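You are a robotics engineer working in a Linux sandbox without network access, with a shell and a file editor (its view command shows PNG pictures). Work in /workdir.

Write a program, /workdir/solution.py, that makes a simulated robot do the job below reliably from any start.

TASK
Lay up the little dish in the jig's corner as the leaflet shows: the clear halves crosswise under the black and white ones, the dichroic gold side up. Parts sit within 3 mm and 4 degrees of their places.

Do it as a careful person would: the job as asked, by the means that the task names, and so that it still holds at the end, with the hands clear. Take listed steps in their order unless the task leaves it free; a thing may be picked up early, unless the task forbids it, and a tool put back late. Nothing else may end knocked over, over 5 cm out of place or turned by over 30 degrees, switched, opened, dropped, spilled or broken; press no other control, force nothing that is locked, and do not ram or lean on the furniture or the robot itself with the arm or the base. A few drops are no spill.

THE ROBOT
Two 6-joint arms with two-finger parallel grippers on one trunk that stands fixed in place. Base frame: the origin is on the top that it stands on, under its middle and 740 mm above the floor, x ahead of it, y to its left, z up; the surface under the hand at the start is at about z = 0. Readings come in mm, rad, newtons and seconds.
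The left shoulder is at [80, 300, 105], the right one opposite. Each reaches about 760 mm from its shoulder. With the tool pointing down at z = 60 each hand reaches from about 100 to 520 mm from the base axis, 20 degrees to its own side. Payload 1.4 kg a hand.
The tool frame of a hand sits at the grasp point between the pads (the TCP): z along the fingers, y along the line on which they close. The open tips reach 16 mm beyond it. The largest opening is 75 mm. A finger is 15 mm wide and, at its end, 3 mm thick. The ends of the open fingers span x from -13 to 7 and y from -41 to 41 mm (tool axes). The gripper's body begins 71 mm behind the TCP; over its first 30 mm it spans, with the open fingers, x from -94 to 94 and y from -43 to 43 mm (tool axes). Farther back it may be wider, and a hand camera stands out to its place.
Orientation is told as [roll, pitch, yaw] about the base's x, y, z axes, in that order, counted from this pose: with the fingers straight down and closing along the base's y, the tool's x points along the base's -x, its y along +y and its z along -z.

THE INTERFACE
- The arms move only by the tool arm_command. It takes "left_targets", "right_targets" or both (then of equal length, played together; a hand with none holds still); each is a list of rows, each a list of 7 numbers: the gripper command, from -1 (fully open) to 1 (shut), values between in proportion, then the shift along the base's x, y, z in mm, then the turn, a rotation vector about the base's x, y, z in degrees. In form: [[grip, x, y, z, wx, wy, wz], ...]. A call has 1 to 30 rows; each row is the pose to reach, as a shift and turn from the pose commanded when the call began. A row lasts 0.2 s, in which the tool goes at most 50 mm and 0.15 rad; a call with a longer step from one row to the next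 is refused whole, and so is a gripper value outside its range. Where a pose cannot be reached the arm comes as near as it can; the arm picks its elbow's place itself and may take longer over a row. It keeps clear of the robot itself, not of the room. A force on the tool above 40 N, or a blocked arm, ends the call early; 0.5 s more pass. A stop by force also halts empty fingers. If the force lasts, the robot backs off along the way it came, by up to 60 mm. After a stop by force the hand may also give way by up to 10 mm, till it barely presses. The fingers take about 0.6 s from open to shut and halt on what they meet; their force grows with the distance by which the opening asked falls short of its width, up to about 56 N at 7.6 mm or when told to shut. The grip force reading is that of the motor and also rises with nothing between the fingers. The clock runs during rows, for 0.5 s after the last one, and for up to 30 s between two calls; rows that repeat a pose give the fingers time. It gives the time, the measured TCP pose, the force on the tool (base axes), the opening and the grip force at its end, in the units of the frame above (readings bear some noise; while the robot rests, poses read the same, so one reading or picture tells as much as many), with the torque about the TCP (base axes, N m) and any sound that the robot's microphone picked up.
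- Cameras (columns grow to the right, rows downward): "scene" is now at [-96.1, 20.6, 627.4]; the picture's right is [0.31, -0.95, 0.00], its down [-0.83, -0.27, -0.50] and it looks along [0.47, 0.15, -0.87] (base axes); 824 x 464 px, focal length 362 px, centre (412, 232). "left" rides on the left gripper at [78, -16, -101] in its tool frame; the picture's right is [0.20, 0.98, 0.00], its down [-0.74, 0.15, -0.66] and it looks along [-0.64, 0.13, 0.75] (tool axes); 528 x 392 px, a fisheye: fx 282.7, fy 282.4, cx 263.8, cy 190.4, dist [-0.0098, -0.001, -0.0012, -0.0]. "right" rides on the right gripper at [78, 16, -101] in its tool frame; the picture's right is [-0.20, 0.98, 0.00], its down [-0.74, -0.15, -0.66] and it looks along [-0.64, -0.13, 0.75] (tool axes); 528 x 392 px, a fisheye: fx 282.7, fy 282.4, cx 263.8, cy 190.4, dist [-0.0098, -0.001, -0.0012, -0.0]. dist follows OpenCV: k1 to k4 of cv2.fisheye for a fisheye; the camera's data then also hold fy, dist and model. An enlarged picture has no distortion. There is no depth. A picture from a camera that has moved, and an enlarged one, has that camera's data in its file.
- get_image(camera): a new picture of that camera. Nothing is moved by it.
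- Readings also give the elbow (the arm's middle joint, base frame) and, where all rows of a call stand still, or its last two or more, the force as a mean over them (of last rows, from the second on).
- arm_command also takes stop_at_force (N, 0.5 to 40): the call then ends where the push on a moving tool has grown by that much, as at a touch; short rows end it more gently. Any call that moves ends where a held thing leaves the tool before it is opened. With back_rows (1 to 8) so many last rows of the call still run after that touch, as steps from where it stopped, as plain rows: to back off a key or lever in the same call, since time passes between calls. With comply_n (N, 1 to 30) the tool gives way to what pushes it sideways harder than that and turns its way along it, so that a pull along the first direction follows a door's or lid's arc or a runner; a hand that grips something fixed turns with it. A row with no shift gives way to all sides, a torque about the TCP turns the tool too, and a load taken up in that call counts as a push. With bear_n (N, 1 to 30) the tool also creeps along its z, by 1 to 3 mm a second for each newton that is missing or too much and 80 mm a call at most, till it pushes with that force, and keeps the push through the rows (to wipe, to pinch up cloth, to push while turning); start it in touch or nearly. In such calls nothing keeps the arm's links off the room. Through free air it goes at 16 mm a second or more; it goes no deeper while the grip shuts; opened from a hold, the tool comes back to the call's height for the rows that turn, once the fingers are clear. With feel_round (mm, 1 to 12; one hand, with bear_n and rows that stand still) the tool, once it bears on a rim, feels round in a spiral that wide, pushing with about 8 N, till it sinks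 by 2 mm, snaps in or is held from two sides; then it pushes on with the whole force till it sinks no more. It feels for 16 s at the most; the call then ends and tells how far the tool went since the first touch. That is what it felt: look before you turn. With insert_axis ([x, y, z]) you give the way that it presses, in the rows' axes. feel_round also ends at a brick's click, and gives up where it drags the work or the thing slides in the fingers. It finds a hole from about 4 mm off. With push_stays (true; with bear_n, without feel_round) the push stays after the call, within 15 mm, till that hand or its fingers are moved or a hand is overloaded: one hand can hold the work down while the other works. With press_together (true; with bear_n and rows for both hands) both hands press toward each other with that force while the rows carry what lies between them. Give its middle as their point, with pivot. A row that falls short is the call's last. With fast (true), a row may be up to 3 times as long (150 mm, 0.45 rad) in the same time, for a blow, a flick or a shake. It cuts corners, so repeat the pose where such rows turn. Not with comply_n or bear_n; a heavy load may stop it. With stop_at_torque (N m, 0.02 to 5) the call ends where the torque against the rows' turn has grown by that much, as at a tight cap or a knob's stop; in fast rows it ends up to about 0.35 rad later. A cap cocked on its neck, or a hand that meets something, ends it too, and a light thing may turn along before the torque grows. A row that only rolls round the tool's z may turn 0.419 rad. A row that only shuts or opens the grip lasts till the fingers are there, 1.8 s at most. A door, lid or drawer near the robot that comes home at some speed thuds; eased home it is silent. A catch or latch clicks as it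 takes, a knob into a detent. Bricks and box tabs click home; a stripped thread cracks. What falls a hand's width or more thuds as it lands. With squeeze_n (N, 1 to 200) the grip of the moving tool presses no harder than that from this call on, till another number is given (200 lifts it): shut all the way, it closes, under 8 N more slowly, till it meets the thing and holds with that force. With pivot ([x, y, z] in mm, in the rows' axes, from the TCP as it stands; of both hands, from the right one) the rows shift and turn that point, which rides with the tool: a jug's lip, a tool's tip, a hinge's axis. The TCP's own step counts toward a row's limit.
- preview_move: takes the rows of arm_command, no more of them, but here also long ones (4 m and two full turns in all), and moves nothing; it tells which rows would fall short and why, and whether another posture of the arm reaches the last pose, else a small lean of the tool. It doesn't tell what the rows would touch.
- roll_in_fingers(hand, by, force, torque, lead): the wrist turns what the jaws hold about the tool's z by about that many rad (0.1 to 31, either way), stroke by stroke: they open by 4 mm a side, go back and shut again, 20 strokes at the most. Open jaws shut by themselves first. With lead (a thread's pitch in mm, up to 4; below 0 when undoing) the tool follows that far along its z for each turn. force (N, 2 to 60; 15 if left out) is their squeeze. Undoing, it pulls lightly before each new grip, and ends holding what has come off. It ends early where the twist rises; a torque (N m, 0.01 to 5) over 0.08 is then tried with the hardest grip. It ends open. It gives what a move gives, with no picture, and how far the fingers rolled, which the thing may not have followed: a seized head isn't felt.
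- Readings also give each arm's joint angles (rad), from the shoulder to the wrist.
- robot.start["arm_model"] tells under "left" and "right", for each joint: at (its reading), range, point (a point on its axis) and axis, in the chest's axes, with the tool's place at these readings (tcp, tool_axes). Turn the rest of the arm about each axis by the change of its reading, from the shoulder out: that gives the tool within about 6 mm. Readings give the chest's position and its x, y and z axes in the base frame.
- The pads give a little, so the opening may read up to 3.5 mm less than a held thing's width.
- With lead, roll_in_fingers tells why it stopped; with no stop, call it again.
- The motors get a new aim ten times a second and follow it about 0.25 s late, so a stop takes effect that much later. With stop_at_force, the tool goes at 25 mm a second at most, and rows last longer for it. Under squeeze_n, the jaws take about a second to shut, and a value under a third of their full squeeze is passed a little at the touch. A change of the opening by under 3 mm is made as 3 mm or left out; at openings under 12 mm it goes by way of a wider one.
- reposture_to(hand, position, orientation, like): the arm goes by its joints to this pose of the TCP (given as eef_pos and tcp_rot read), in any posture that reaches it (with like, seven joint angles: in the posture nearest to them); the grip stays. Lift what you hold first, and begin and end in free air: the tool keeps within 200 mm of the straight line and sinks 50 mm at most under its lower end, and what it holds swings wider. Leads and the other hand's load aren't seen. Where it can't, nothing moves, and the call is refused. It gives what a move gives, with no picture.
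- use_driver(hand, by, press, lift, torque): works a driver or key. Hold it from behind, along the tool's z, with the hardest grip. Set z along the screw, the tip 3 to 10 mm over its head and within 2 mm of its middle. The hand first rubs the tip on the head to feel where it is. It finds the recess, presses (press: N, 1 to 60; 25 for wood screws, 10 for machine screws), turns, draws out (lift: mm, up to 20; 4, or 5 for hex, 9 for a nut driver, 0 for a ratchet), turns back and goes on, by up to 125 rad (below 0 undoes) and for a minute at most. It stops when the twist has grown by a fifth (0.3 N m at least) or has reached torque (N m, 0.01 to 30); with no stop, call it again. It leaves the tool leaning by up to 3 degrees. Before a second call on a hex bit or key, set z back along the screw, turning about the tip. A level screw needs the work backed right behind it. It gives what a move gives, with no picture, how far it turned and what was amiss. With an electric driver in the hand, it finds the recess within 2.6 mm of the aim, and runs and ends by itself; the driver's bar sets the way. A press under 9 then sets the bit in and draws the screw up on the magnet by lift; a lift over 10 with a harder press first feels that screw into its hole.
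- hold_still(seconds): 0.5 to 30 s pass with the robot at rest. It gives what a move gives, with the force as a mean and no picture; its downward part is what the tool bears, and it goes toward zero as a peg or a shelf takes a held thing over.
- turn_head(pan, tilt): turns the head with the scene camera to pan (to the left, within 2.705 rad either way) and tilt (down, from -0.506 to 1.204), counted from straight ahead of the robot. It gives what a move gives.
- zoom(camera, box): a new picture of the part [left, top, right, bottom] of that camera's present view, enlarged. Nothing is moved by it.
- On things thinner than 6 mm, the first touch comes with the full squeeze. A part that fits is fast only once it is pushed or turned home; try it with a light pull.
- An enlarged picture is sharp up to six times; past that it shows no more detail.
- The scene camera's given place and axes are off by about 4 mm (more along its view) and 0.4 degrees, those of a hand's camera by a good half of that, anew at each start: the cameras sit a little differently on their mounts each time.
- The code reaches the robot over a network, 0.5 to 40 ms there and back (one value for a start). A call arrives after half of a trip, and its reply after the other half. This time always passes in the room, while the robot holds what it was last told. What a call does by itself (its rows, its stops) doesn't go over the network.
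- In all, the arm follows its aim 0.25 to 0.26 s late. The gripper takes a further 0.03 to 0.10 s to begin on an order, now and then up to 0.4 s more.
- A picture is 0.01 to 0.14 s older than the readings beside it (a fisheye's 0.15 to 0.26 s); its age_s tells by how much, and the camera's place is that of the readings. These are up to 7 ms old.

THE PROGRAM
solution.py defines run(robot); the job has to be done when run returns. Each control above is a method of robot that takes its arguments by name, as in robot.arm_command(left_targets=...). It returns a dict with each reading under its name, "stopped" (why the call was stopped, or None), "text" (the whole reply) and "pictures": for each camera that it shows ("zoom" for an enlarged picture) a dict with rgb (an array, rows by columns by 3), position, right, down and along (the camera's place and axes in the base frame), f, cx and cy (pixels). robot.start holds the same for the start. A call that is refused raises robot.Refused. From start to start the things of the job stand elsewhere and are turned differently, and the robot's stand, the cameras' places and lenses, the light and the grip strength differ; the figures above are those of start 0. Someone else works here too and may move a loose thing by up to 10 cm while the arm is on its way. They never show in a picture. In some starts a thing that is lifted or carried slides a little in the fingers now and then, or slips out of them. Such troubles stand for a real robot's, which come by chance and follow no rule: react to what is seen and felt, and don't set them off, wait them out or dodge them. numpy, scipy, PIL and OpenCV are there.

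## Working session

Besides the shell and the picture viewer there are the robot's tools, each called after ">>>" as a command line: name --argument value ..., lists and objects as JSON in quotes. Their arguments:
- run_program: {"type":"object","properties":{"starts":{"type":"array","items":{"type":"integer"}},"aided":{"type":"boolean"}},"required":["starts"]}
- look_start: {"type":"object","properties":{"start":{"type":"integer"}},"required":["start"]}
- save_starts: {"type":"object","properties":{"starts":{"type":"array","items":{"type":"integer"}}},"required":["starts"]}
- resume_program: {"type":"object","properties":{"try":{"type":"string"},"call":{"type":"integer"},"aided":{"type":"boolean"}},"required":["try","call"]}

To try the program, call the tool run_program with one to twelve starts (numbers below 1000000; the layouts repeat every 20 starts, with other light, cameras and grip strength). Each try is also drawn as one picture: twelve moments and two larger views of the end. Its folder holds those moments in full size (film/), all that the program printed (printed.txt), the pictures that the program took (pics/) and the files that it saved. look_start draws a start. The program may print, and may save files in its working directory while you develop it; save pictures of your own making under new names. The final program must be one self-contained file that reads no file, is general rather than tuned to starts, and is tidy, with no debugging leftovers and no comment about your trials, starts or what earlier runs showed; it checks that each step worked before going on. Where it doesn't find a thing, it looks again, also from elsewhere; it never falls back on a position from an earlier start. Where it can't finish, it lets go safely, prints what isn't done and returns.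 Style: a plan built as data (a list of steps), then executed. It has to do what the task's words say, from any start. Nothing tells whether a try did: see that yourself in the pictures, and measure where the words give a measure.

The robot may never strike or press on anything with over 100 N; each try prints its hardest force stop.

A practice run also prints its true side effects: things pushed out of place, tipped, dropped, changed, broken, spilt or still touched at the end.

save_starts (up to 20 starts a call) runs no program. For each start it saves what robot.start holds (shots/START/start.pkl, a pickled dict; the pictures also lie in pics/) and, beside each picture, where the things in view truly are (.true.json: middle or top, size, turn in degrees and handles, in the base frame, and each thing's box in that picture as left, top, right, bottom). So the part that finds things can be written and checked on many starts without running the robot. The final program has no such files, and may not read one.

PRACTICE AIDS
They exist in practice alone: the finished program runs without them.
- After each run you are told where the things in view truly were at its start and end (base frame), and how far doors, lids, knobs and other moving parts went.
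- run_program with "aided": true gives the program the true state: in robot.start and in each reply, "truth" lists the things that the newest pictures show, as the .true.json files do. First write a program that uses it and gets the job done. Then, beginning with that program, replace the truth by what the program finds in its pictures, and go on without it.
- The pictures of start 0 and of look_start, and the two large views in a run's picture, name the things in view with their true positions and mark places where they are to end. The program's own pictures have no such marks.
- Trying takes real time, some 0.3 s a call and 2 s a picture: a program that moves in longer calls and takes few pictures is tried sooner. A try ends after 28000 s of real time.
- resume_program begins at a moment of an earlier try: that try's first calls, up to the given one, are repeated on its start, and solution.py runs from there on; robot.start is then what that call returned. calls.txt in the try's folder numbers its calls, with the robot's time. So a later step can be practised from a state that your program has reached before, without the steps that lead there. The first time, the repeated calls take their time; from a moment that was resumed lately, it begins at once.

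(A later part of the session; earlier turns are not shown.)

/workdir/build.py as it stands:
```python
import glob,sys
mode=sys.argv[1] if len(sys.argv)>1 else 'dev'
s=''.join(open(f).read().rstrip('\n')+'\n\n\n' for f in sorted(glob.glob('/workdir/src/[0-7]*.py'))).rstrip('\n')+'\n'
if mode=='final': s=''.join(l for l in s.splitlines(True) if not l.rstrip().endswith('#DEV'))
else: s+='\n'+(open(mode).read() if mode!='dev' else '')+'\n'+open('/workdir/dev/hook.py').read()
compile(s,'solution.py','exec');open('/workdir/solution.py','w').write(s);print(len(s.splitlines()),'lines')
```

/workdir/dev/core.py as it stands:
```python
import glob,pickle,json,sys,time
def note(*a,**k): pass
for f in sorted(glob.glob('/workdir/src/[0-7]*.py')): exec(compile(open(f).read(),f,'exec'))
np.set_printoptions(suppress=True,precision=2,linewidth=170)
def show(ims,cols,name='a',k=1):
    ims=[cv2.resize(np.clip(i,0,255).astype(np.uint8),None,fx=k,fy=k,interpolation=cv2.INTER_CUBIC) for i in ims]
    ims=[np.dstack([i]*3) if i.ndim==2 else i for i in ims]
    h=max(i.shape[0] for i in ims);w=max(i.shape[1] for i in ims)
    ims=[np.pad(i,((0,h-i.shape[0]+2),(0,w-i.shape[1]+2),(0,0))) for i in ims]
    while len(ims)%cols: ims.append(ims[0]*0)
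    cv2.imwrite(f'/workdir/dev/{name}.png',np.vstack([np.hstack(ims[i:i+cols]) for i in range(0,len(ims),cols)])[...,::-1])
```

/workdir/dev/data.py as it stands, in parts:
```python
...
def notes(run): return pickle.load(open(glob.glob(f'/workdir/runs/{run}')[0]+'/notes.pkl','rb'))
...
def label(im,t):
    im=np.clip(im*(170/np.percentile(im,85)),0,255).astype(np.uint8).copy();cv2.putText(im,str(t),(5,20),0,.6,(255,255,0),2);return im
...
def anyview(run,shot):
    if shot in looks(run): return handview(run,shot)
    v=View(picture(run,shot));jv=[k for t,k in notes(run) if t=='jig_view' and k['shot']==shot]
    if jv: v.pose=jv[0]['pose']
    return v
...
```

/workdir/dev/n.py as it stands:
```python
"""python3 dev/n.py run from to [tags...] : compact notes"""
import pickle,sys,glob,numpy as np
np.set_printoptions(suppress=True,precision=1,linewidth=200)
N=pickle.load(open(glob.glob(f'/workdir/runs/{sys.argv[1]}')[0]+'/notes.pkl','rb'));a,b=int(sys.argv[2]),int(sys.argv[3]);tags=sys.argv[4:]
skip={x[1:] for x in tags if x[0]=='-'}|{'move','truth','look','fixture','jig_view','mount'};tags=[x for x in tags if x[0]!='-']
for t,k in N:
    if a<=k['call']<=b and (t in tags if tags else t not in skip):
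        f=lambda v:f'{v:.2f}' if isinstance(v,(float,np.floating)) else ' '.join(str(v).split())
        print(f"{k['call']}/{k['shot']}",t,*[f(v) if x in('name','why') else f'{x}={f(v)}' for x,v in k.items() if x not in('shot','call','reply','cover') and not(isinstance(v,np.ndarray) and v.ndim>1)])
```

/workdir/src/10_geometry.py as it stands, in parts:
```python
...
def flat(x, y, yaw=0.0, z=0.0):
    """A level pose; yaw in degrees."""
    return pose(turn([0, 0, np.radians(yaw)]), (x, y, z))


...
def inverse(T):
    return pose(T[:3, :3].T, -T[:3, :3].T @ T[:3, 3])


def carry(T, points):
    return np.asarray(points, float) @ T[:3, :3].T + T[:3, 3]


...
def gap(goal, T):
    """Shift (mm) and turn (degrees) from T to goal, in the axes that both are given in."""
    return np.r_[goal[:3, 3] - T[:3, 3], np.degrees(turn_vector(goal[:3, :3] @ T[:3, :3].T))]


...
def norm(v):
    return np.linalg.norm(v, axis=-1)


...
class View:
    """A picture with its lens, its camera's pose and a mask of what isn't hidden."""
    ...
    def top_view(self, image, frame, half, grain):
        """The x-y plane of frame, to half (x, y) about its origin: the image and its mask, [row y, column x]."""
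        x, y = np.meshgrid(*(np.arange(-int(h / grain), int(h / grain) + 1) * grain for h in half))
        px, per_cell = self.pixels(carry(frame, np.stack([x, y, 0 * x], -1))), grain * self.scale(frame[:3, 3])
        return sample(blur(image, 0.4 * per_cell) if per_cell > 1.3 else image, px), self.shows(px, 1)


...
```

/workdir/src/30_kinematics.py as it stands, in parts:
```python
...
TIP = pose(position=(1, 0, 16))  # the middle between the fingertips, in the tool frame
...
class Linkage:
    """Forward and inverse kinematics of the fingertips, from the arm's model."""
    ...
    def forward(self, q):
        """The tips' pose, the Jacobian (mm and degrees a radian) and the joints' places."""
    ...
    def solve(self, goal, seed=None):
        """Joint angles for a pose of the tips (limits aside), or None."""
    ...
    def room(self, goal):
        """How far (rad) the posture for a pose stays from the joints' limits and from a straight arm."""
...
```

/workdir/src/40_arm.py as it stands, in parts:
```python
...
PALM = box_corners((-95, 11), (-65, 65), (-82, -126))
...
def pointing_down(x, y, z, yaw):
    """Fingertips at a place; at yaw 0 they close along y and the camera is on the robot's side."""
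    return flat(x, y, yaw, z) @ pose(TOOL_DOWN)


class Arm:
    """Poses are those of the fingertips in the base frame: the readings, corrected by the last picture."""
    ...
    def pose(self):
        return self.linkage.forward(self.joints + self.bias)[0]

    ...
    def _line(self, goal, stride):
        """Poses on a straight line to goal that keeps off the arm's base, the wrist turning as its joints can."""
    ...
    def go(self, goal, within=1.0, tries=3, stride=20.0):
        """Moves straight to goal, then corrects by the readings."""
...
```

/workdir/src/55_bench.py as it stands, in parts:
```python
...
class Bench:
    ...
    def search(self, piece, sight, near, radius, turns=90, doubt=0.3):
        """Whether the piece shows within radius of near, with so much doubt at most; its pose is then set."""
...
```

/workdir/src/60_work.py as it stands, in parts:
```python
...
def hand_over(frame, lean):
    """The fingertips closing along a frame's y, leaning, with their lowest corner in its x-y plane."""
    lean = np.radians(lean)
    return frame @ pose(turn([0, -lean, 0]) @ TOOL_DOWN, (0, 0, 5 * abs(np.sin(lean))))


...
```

View /workdir/dev/a.png

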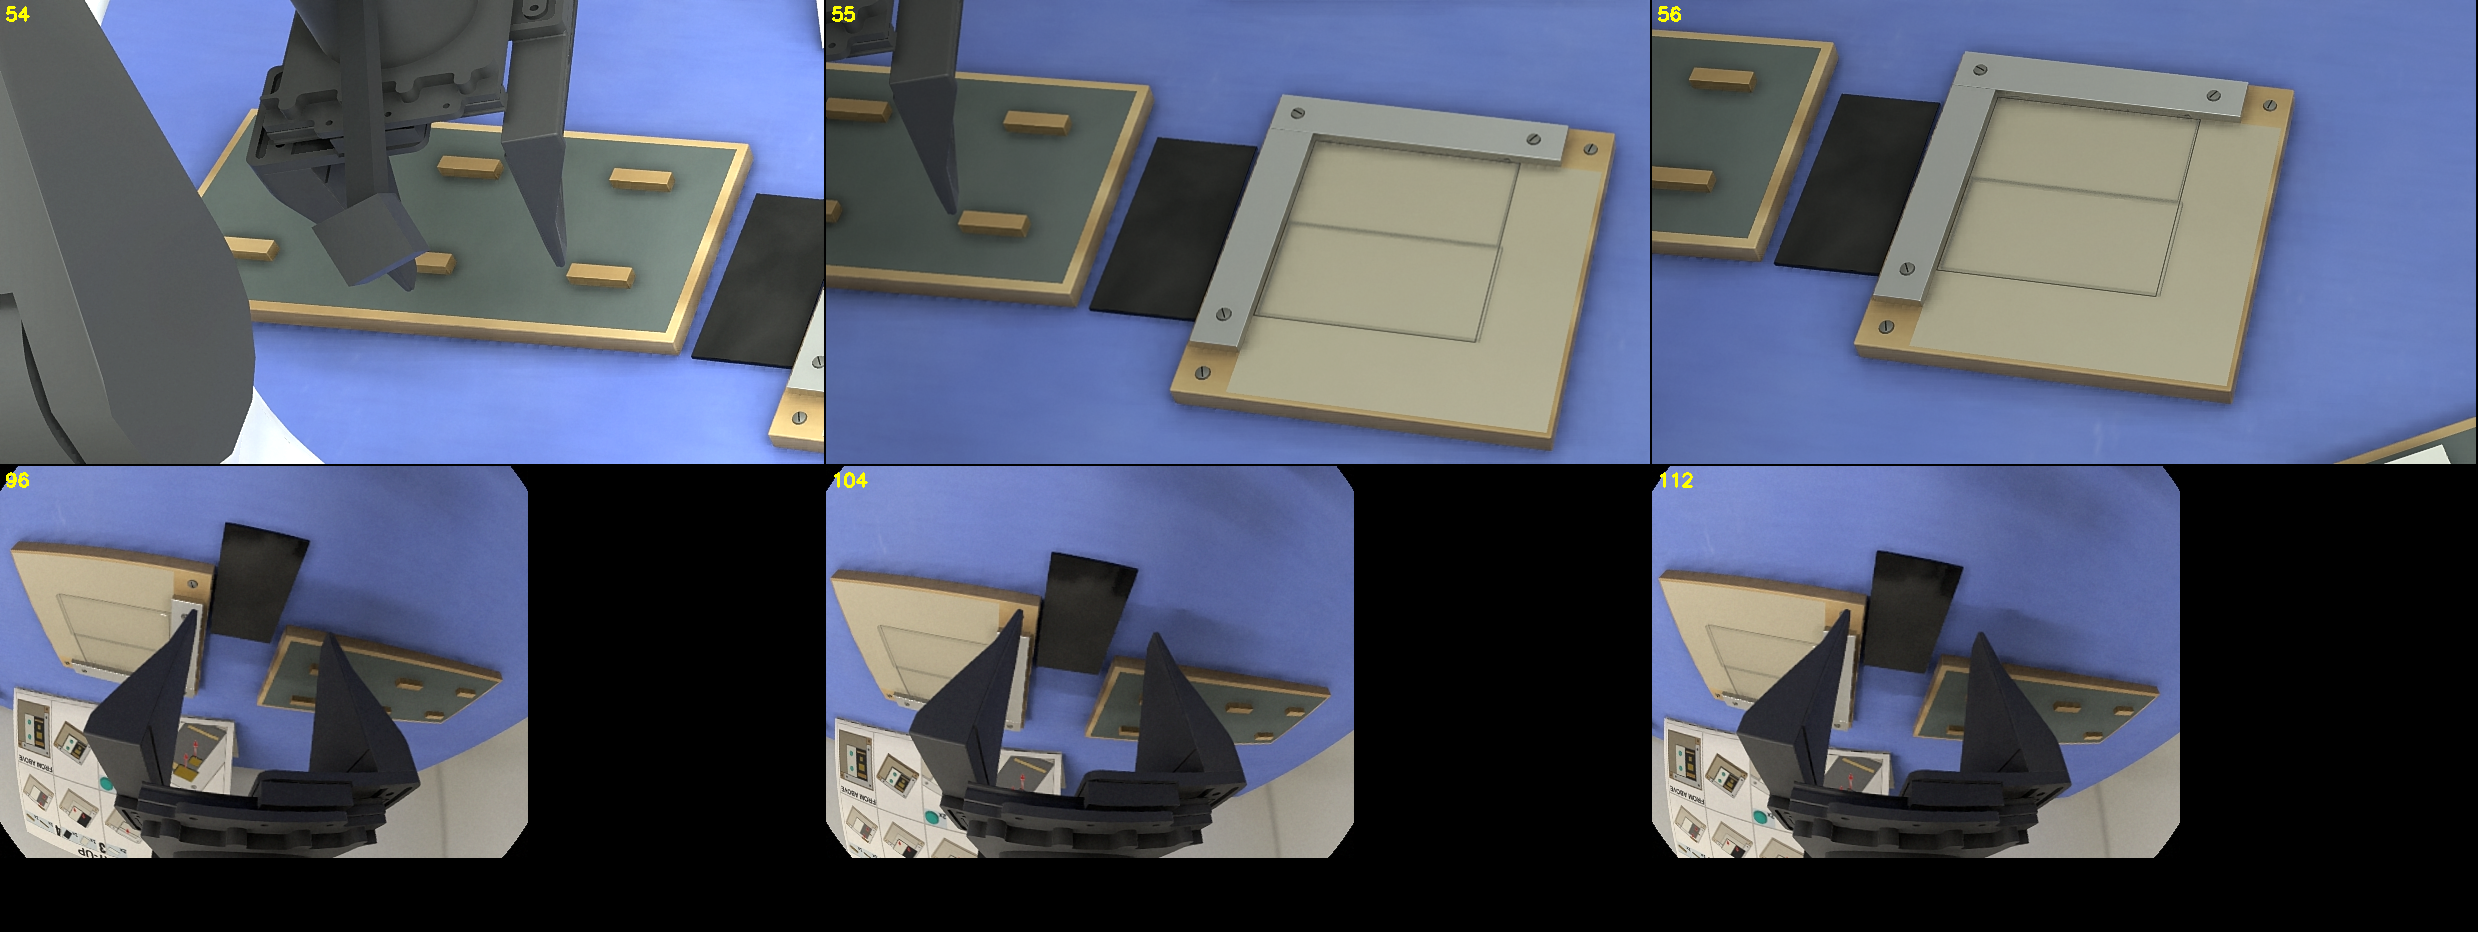

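```bash
cd /workdir && cat > dev/t42.py <<'EOF'
exec(open('/workdir/dev/data.py').read())
np.set_printoptions(precision=2)
for t,k in notes(sys.argv[1]):
    if int(sys.argv[2])<=k['call']<=int(sys.argv[3]):
        if t=='move':
            r=k['reply'];s=k['side'];print(k['call'],s,k['n'],k['last'].round(1),r[s+'_eef_pos'],r[s+'_joint angles'],r[s+'_contact_force'],k['stopped'])
        if t=='look': print(k['call'],'look',k['name'],k['step'].round(1),k['count'],round(k['share'],2))
EOF
python3 dev/t42.py 019_start140 262 269;python3 dev/t42.py 019_start140 278 283; python3 -c "
import pickle;s=pickle.load(open('/workdir/shots/0/start.pkl','rb'));print(s['arm_model']['left']['range'])"
```

```text
262 left 3 [-1.  0.  0.  0.  0.  0.  0.] [253.6, 362.6, 139.8] [-0.29, -0.138, 0.0, 1.888, 1.344, 1.604, 0.019] [0.6, 0.2, -0.3] None
263 left 12 [ -1.  -14.3 -59.7 -77.    1.8 -15.9 -18.8] [239.7, 309.6, 71.7] [-0.031, -0.463, 0.0, 2.381, 0.932, 1.59, -0.014] [0.1, 0.3, -0.1] None
264 left 3 [-1.  -0.9 -6.6 -8.8 -0.2 -1.9 -1.9] [239.7, 309.7, 71.7] [-0.031, -0.463, 0.0, 2.381, 0.932, 1.59, -0.014] [0.6, -0.1, 0.6] None
265 look jig [  3.5  -2.1 -10.1  -0.5   0.   -0.3] 210 0.85
266 left 3 [-0.8  0.   0.   0.   0.   0.   0. ] [239.8, 309.1, 71.7] [-0.028, -0.463, 0.0, 2.381, 0.932, 1.59, -0.012] [-0.6, 0.5, -1.5] None
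267 left 6 [ -0.8  -6.1  -5.1 -35.3   0.5  -2.   -1.1] [239.8, 309.1, 71.7] [-0.028, -0.463, 0.0, 2.381, 0.932, 1.59, -0.012] [-0.6, 0.3, -0.5] None
268 look jig [ 0.1  0.3 -0.2 -0.   0.  -0. ] 203 0.82
269 left 3 [-0.8 -1.6 -0.  32.6  0.  -0.   0. ] [238.2, 309.7, 101.6] [-0.031, -0.471, 0.0, 2.265, 1.059, 1.59, -0.014] [0.6, 0.0, -1.3] None
278 left 10 [ -1.  -11.3 -59.4 -77.8   1.6  -8.  -16.6] [233.5, 304.0, 74.4] [0.003, -0.382, 0.0, 2.316, 1.019, 1.604, 0.023] [1.4, -0.2, 0.2] None
279 look jig [-0.4  1.3  1.6  0.  -0.  -0. ] 218 0.85
280 left 3 [-0.8  0.   0.   0.   0.   0.   0. ] [233.4, 304.6, 73.9] [0.005, -0.386, 0.0, 2.321, 1.014, 1.609, 0.023] [-0.4, -0.2, 0.0] None
281 left 6 [ -0.8   0.8  -3.  -38.6  -0.3   0.6  -1.8] [234.5, 303.4, 54.9] [0.014, -0.363, 0.0, 2.386, 0.932, 1.609, 0.017] [0.9, -0.1, 1.2] None
282 look jig [ 0.9 -0.1 -0.   0.1  0.1  0. ] 177 0.84
283 left 2 [-0.8 -0.2  0.  17.8 -0.  -0.3 -0. ] [232.8, 302.7, 69.2] [0.016, -0.372, 0.0, 2.332, 1.004, 1.609, 0.017] [0.1, 0.6, -0.9] None
[[-2.58309, 3.01942], [-1.53589, 2.05949], [0.0, 0.0], [0.03491, 3.05433], [-1.53589, 1.53589], [0.03491, 3.10669], [-2.05949, 2.05949]]
```

```bash
cd /workdir && cat > dev/x4.py <<'EOF'
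def run(robot):
    rng=np.random.default_rng(1);arm=Arm(robot,'left');arm.go(pointing_down(380,300,110,0));out=[]
    while len(out)<700:
        r,b=rng.uniform(90,330) if len(out)%3 else rng.uniform(300,560),rng.uniform(-100,70)
        lean=rng.choice([0,8,-8,16,-16,30,-30,40,-40]);yaw=rng.uniform(-180,180);z=rng.choice([0,12,19,60])
        T=flat(*arm.linkage.base[:2],b)@hand_over(flat(r,0,yaw,z),lean)
        if arm.linkage.room(T)<0.0: continue
        path=arm._line(T,60);path=path[::-max(1,-(-len(path)//28))][::-1];o=arm.pose@inverse(TIP)
        rows=[[-1.0,*map(float,gap(P@inverse(TIP),o))] for P in path]
        try: text=robot.preview_move(left_targets=rows)['text']
        except robot.Refused as e: text='REFUSED '+str(e)
        out.append((r,b,lean,yaw,z,arm.linkage.solve(T),len(rows),text,T))
    pickle.dump(out,open('reach.pkl','wb'))
    for o in out[:6]: print(o[:5],o[-2][:400])
EOF
python3 build.py dev/x4.py
```

```text
1759 lines
```

>>> run_program --starts '[2]'

```text
start 2: the program ran to its end; ended at 36 s after 702 calls; force stops 0; side effects: none; picture: runs/020_start2/film.png
truly, at the start (base frame, mm): clear glass half middle [275.0, 374.0, 21.0], turned -62.0 degrees; clear glass half middle [318.0, 295.0, 21.0], turned -62.0 degrees; black glass half middle [360.0, 215.0, 21.0], turned -62.0 degrees; white glass half middle [225.0, -157.0, 21.0], turned -84.0 degrees; broad dichroic bar middle [263.0, -235.0, 21.0], turned -84.0 degrees; slim dichroic bar middle [204.0, -242.0, 21.0], turned -84.0 degrees; dichroic oblong middle [271.0, -305.0, 21.0], turned -84.0 degrees; little dichroic square middle [211.0, -311.0, 21.0], turned -84.0 degrees; turquoise frit pebble middle [277.0, -360.0, 23.0], turned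 -84.0 degrees; turquoise frit pebble middle [217.0, -367.0, 23.0], turned -84.0 degrees; ribbed sheet rest middle [318.0, 295.0, 10.0], turned -62.0 degrees; ribbed offcut rest middle [235.0, -256.0, 10.0], turned -84.0 degrees; sealed aqua frit jar middle [630.0, -420.0, 48.0], turned -102.0 degrees; lay-up leaflet middle [561.0, 3.0, 133.0], turned -90.0 degrees; sealed ivory frit jar middle [660.0, -520.0, 48.0], turned -82.0 degrees
truly, at the end (base frame, mm): clear glass half middle [275.0, 374.0, 21.0], turned -62.0 degrees; clear glass half middle [318.0, 295.0, 21.0], turned -62.0 degrees; black glass half middle [360.0, 215.0, 21.0], turned -62.0 degrees; white glass half middle [225.0, -157.0, 21.0], turned -84.0 degrees; broad dichroic bar middle [263.0, -235.0, 21.0], turned -84.0 degrees; slim dichroic bar middle [204.0, -242.0, 21.0], turned -84.0 degrees; dichroic oblong middle [271.0, -305.0, 21.0], turned -84.0 degrees; little dichroic square middle [211.0, -311.0, 21.0], turned -84.0 degrees; turquoise frit pebble middle [277.0, -360.0, 23.0], turned -84.0 degrees; turquoise frit pebble middle [217.0, -367.0, 23.0], turned -84.0 degrees; ribbed sheet rest middle [318.0, 295.0, 10.0], turned -62.0 degrees; ribbed offcut rest middle [235.0, -256.0, 10.0], turned -84.0 degrees; sealed aqua frit jar middle [630.0, -420.0, 48.0], turned -102.0 degrees; lay-up leaflet middle [561.0, 3.0, 133.0], turned -90.0 degrees; sealed ivory frit jar middle [660.0, -520.0, 48.0], turned -82.0 degrees
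(381.0761775227262, -28.034503674662133, np.int64(-8), -32.688310907101936, np.int64(60)) every row is in reach
(221.90248504153428, -95.31495074867837, np.int64(40), 13.731592758940167, np.int64(60)) every row is in reach
(169.13561195978212, 34.03287958282874, np.int64(8), -16.74075978696547, np.int64(12)) left hand would fall short: row 20 (row 20: the arm would meet the robot's body; short by 11.0 mm and 0.017 rad; no clear posture reaches the last pose from here; it does with the tool turned by [-0.244, -0.07, -0.035] rad about the base axes)
(334.85084128426286, -31.470792303988034, np.int64(-40), -85.56719744093418, np.int64(0)) every row is in reach
(320.79772647930884, 23.214289931500716, np.int64(-8), -80.31916654366651, np.int64(19)) every row is in reach
(243.91876059345, 44.947582541711654, np.int64(8), -86.36491881459965, np.int64(19)) every row is in reach
```

```bash
cd /workdir && python3 build.py >/dev/null; cat > dev/t43.py <<'EOF'
exec(open('/workdir/dev/data.py').read())
import re
from collections import Counter
O=pickle.load(open('/workdir/runs/020_start2/reach.pkl','rb'));st=pickle.load(open('/workdir/shots/2/start.pkl','rb'));L=Linkage(st,'left')
mount=inverse(L.tip)@View(st['pictures']['left']).pose
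print(Counter(re.sub(r'[-\d.]+','#',re.sub(r'rows? [-\d, toand]+','row ',o[-2]))[:90] for o in O).most_common(8))
R=[]
for r,b,lean,yaw,z,q,n,text,T in O:
    bad=text!='every row is in reach';last=bad and re.search(rf'\b{n}\b',text.split('(')[0]) is not None
    cam=(T@mount)[:3,3]-L.base;P=L.forward(q)[2]
    m=re.findall(r'short by ([\d.]+)',text)
    R.append((bad,last,r,norm(cam[:2]),cam[2],norm((P[3]-L.base)[:2]),lean,yaw,z,*q,float(m[-1]) if m else 0))
R=np.array(R);np.set_printoptions(precision=2);print(R[:,0].sum(),R[:,1].sum())
for lo in range(0,260,15):
    m=(R[:,3]>=lo)&(R[:,3]<lo+15);m2=(R[:,5]>=lo)&(R[:,5]<lo+15)&(R[:,3]>125);print(lo,'camera',int(R[m,1].sum()),m.sum(),' wrist',int(R[m2,1].sum()),m2.sum())
B=R[(R[:,0]>0)&(R[:,3]>125)];print(B[np.argsort(-B[:,3])][:25,1:])
pickle.dump(R,open('/workdir/dev/reach.pkl','wb'))
EOF
python3 dev/t43.py
```

```text
[('every row is in reach', 547), ("left hand would fall short: row (row : the arm would meet the robot's body; short by # mm ", 142), ('left hand would fall short: row (row : joint # at its end (# is at the shoulder); short by', 9), ('left hand would fall short: row (row : the arm would meet the other arm; short by # mm and', 2)]
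153.0 152.0
0 camera 1 1  wrist 0 0
15 camera 1 1  wrist 0 0
30 camera 7 7  wrist 1 1
45 camera 6 6  wrist 1 1
60 camera 8 8  wrist 1 1
75 camera 14 19  wrist 0 0
90 camera 1 14  wrist 5 6
105 camera 9 26  wrist 8 11
120 camera 6 31  wrist 8 10
135 camera 10 31  wrist 7 16
150 camera 12 28  wrist 1 14
165 camera 7 26  wrist 2 20
180 camera 4 26  wrist 2 27
195 camera 7 46  wrist 1 11
210 camera 4 38  wrist 2 24
225 camera 5 28  wrist 5 28
240 camera 3 34  wrist 4 28
255 camera 6 33  wrist 3 18
[[   1.    506.47  511.64  135.12  468.87  -16.   -115.15    0.      1.68    0.86    1.11    1.1     1.84   -1.84    5.  ]
 [   1.    497.21  477.5   142.36  480.65  -40.   -105.84    0.      1.72    0.97    1.11    1.09    2.27   -1.53   35.  ]
 [   1.    458.45  475.64  117.07  463.74    0.     86.13    0.      1.49    0.82    1.1     1.22    1.57    1.41    8.  ]
 [   1.    509.69  437.85  111.7   492.69   16.    -51.94   19.      1.45    1.      0.67    1.29    1.35   -0.9    20.  ]
 [   1.    515.26  436.52   92.7   491.54   16.     30.07    0.      1.68    0.98    0.79    1.12    1.71    0.51   21.  ]
 [   1.    490.23  434.19  111.7   470.66   16.     44.46   19.      1.58    0.85    0.96    1.14    1.77    0.77    8.  ]
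 [   1.    409.62  432.27  117.07  412.32    0.     89.81    0.      1.56    0.6     1.48    1.06    1.57    1.46    5.  ]
 [   1.    440.01  430.93  161.36  376.55  -30.   -121.76   19.      1.71    0.5     1.74    0.75    2.07   -1.87    5.  ]
 [   1.    517.74  412.03   77.41  435.25   30.     21.78   12.      1.62    0.69    1.32    0.65    1.78    0.37   20.  ]
 [   1.    350.98  391.81  104.7   362.31   16.   -112.99   12.      1.33    0.39    1.72    1.15    1.32   -2.     12.  ]
 [   1.    331.86  388.54  136.07  311.93    0.    119.89   19.     -1.25    0.21    1.95    0.98    1.57    1.97    9.  ]
 [   1.    399.44  387.44  154.36  483.37  -40.    -78.62   12.      1.58    0.97    1.08    1.49    2.16   -0.92    6.  ]
 [   1.    319.35  376.5   117.07  299.27    0.    120.25    0.      1.41    0.2     2.06    0.89    1.57    1.97   13.  ]
 [   1.    319.02  370.37   92.7   325.36   16.    101.8     0.      1.54    0.28    1.92    1.01    1.84    1.81   22.  ]
 [   1.    396.87  369.71  154.12  447.18  -16.    -70.94   19.      1.87    0.74    1.24    1.3     1.81   -1.02   17.  ]
 [   1.    339.35  356.09  117.92  337.37    8.   -102.36   12.      1.66    0.31    1.84    1.02    1.43   -1.73    4.  ]
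 [   1.    313.96  354.39   43.44  338.18   40.     89.12    0.      1.63    0.35    1.91    1.09    2.24    1.88   12.  ]
 [   1.    368.79  347.23  104.7   355.89   16.     61.53   12.      1.7     0.37    1.75    0.89    1.82    1.07    7.  ]
 [   1.    358.45  345.59  154.36  438.52  -40.    -81.31   12.      2.11    0.78    1.43    1.33    2.16   -0.92   22.  ]
 [   1.    430.6   342.83  105.92  439.47    8.      8.61    0.      1.63    0.71    1.28    1.01    1.59    0.14   21.  ]
 [   1.    288.46  342.63   77.41  312.06   30.     97.24   12.      1.63    0.22    1.97    1.12    2.07    1.91   28.  ]
 [   1.    330.64  334.65  142.36  260.19  -40.    126.29    0.      1.25    0.22    2.35    0.43    0.88    1.78   22.  ]
 [   1.    456.6   330.7    77.41  367.67   30.     -3.96   12.      1.63    0.43    1.73    0.46    1.53   -0.07   30.  ]
 [   1.    296.52  327.37  165.92  293.31    8.   -110.62   60.      1.44    0.1     1.9     1.19    1.44   -1.87   11.  ]
 [   1.    297.69  326.48   43.44  308.72   40.     82.99    0.      1.89    0.25    2.04    0.98    2.26    1.77    6.  ]]
```

```bash
cd /workdir && cat > dev/t44.py <<'EOF'
exec(open('/workdir/dev/data.py').read())
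O=pickle.load(open('/workdir/runs/020_start2/reach.pkl','rb'));st=pickle.load(open('/workdir/shots/2/start.pkl','rb'));L=Linkage(st,'left')
mount=inverse(L.tip)@View(st['pictures']['left']).pose;print(L.points,L.home)
R=[]
for r,b,lean,yaw,z,q,n,text,T in O:
    if b<-68 or 'joint' in text: continue
    bad=text!='every row is in reach';P=L.forward(q)[2];h=lambda p:norm((p-L.base)[...,:2]).min()
    R.append((bad,r,h((T@mount)[:3,3]),h(carry(T,PALM)),h(P[3]),h(P[4]),h(P[5]),lean,yaw,z,*q))
R=np.array(R);np.set_printoptions(precision=2);bad=R[:,0]>0;print(len(R),bad.sum())
names='r cam palm p3 p4 p5'.split()
for i,n in enumerate(names): print(n,'bad max',np.sort(R[bad,i+1])[-6:],'good min',np.sort(R[~bad,i+1])[:6])
print('elbow bad',np.sort(R[bad,12])[:10],'good',np.sort(R[~bad,12])[-10:])
best=[]
import itertools
for a,b,c in itertools.product(range(60,150,5),range(0,150,5),range(60,200,5)):
    ok=(R[:,2]>a)&(R[:,3]>b)&(R[:,4]>c);best.append(((ok&bad).sum()*10+(~ok&~bad).sum(),(ok&bad).sum(),(~ok&~bad).sum(),a,b,c))
print(sorted(best)[:5])
a,b,c=sorted(best)[0][3:];ok=(R[:,2]>a)&(R[:,3]>b)&(R[:,4]>c);print(R[ok&bad][:,1:])
for e in (2.2,2.25,2.3,2.35,2.4):
  for a in (80,90,100,110):
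    ok=(R[:,2]>a)&(R[:,12]<e);print(e,a,(ok&bad).sum(),(~ok&~bad).sum(),end=' | ')
  print()
EOF
python3 dev/t44.py
```

```text
[[ 60.1 300.   64.1]
 [ 80.1 299.8 105. ]
 [195.1 299.  342.7]
 [447.2 297.1 352. ]
 [485.  296.8 277.2]
 [444.7 297.  242.8]] [0.01 0.45 1.32 1.39 1.57 0.01]
543 59
r bad max [169.14 170.56 180.42 180.5  205.26 206.02] good min [ 91.84  93.81 106.11 106.47 110.16 112.33]
cam bad max [168.86 178.52 187.51 187.68 198.56 204.52] good min [79.37 81.09 86.96 88.06 88.26 90.94]
palm bad max [123.   124.15 124.7  127.82 134.53 148.22] good min [44.77 45.71 48.49 48.68 56.67 57.35]
p3 bad max [184.22 189.51 192.21 239.24 244.2  299.78] good min [ 71.46  86.78 101.66 103.62 106.17 106.92]
p4 bad max [213.26 218.36 226.79 239.36 252.6  282.78] good min [135.09 150.52 155.3  155.52 159.05 165.79]
p5 bad max [175.43 178.42 188.32 192.41 203.87 229.9 ] good min [110.66 111.1  121.49 126.52 128.83 132.57]
elbow bad [2.2  2.39 2.41 2.44 2.45 2.46 2.46 2.46 2.46 2.46] good [2.69 2.7  2.71 2.71 2.72 2.73 2.74 2.76 2.79 2.82]
[(np.int64(50), np.int64(1), np.int64(40), 120, 60, 140), (np.int64(51), np.int64(1), np.int64(41), 120, 70, 135), (np.int64(52), np.int64(1), np.int64(42), 120, 65, 140), (np.int64(52), np.int64(3), np.int64(22), 80, 70, 135), (np.int64(52), np.int64(3), np.int64(22), 85, 70, 135)]
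[[153.36 136.4  102.66 244.2  252.6  203.87 -30.   -81.07   0.     1.81   0.11   2.39   1.03   1.93  -0.7 ]]
2.2 80 0 164 | 2.2 90 0 165 | 2.2 100 0 165 | 2.2 110 0 165 | 
2.25 80 1 146 | 2.25 90 1 147 | 2.25 100 1 148 | 2.25 110 1 148 | 
2.3 80 1 124 | 2.3 90 1 125 | 2.3 100 1 127 | 2.3 110 1 128 | 
2.35 80 1 100 | 2.35 90 1 102 | 2.35 100 1 105 | 2.35 110 1 106 | 
2.4 80 2 80 | 2.4 90 2 83 | 2.4 100 2 87 | 2.4 110 2 89 | 
```

```bash
cd /workdir && python3 dev/n.py 019_start138 30 215 search state grasp TROUBLE | awk '{ if ($0 !~ /pro=0.[01]/) print }' | cut -c1-150 | head -30; cat > dev/v6.py <<'EOF'
"""top views round a point: python3 dev/v6.py run x y z half shot..."""
exec(open('/workdir/dev/data.py').read())
run=sys.argv[1];x,y,z,h=map(float,sys.argv[2:6]);ims=[]
for s in map(int,sys.argv[6:]):
    v=anyview(run,s);im,seen=v.top_view(v.rgb,flat(x,y,90,z),(h,h),h/200);ims.append(label((im*(.5+.5*seen[...,None]))[:,::-1],s))
show(ims,4)
EOF
python3 - <<'EOF'
import pickle,numpy as np
N=pickle.load(open('/workdir/runs/019_start138/notes.pkl','rb'))
print([(k['shot'],k['tips'][:2,3].round().tolist()) for t,k in N if t=='look' and 33<k['call']<215 and k['opening']>70])
EOF
```

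```text
33/16 TROUBLE the clear half slipped out of the fingers
42/21 search clear half radius=85 pro=0.31 contra=0.01 at=[305.6 235. 22. ] yaw=-7.84 tilt=0.00
43/22 search clear half radius=125 pro=0.29 contra=0.01 at=[305.8 234.9 22. ] yaw=-7.94 tilt=0.00
44/23 search clear half radius=125 pro=0.34 contra=0.27 at=[329.7 163. 9.5] yaw=1.27 tilt=14.90
46/24 search clear half radius=125 pro=0.25 contra=0.01 at=[305.7 234.9 22. ] yaw=-7.77 tilt=0.00
48/25 search clear half radius=125 pro=0.27 contra=0.26 at=[290.3 162.4 10.4] yaw=-1.80 tilt=11.84
51/26 search clear half radius=105 pro=0.25 contra=0.04 at=[305.5 234.9 22. ] yaw=-8.00 tilt=0.00
53/27 search clear half radius=125 pro=0.34 contra=0.00 at=[538.8 160.6 0. ] yaw=-90.61 tilt=0.00
57/29 search clear half radius=125 pro=0.34 contra=0.00 at=[536.6 0.3 -0. ] yaw=-90.94 tilt=0.00
60/31 search clear half radius=125 pro=0.33 contra=0.02 at=[539.5 311.1 -0. ] yaw=89.38 tilt=0.00
64/34 search clear half radius=125 pro=0.23 contra=0.00 at=[536.8 -17.5 -0. ] yaw=-90.71 tilt=0.00
78/43 search clear half radius=125 pro=0.28 contra=0.32 at=[ 631.6 -381.1 0. ] yaw=-60.75 tilt=0.01
93/49 search clear half radius=85 pro=0.26 contra=0.05 at=[305.9 235. 22. ] yaw=-8.14 tilt=0.00
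97/50 search clear half radius=85 pro=0.31 contra=0.23 at=[ 382. -163.6 19.1] yaw=-16.11 tilt=17.99
99/51 state errors=[]
99/51 grasp clear half side=left shift=0 angle=0 gap=8.00 lean=0 risk=0 foot=-1.60 at=[255.8 388.1 19. ] to=[354.7 52.3 12. ]
125/59 state errors=[('cle', 4.6, 9.3, -0.1)]
157/68 state errors=[('cle', 0.0, 0.0, 0.0)]
159/70 search clear half radius=125 pro=0.34 contra=0.26 at=[329. 162.9 9.4] yaw=1.21 tilt=14.87
161/72 search clear half radius=125 pro=0.27 contra=0.25 at=[292.4 162.2 10.8] yaw=-1.47 tilt=10.40
162/73 search clear half radius=125 pro=0.34 contra=0.00 at=[536.6 0.3 -0. ] yaw=88.93 tilt=0.00
168/76 search clear half radius=125 pro=0.30 contra=0.01 at=[305.8 235. 22. ] yaw=-7.82 tilt=0.00
169/77 search clear half radius=125 pro=0.22 contra=0.00 at=[536.7 -17.5 -0. ] yaw=-90.76 tilt=0.00
171/78 search clear half radius=125 pro=0.24 contra=0.01 at=[305.9 234.9 22. ] yaw=-7.66 tilt=0.00
173/79 search clear half radius=125 pro=0.31 contra=0.00 at=[538.8 161.3 0. ] yaw=-90.60 tilt=0.00
174/80 search clear half radius=125 pro=0.27 contra=0.61 at=[ 323.9 -368.5 -0. ] yaw=-16.52 tilt=0.00
182/85 search clear half radius=125 pro=0.32 contra=0.05 at=[539.6 311.9 0. ] yaw=89.36 tilt=0.00
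187/88 search clear half radius=125 pro=0.27 contra=0.32 at=[ 631.5 -381.2 0. ] yaw=-61.31 tilt=0.03
197/94 search clear half radius=125 pro=0.20 contra=0.09 at=[ 549.4 -642.3 -0. ] yaw=0.04 tilt=0.00
209/97 search clear half radius=85 pro=0.27 contra=0.05 at=[305.3 235.1 22. ] yaw=-8.15 tilt=0.00
[(26, [310.0, 208.0]), (47, [274.0, 366.0]), (48, [355.0, -259.0]), (49, [315.0, 251.0]), (50, [391.0, -149.0]), (52, [264.0, 390.0]), (74, [329.0, 48.0]), (95, [286.0, 373.0]), (96, [355.0, -268.0]), (97, [313.0, 252.0]), (98, [392.0, -148.0])]
```

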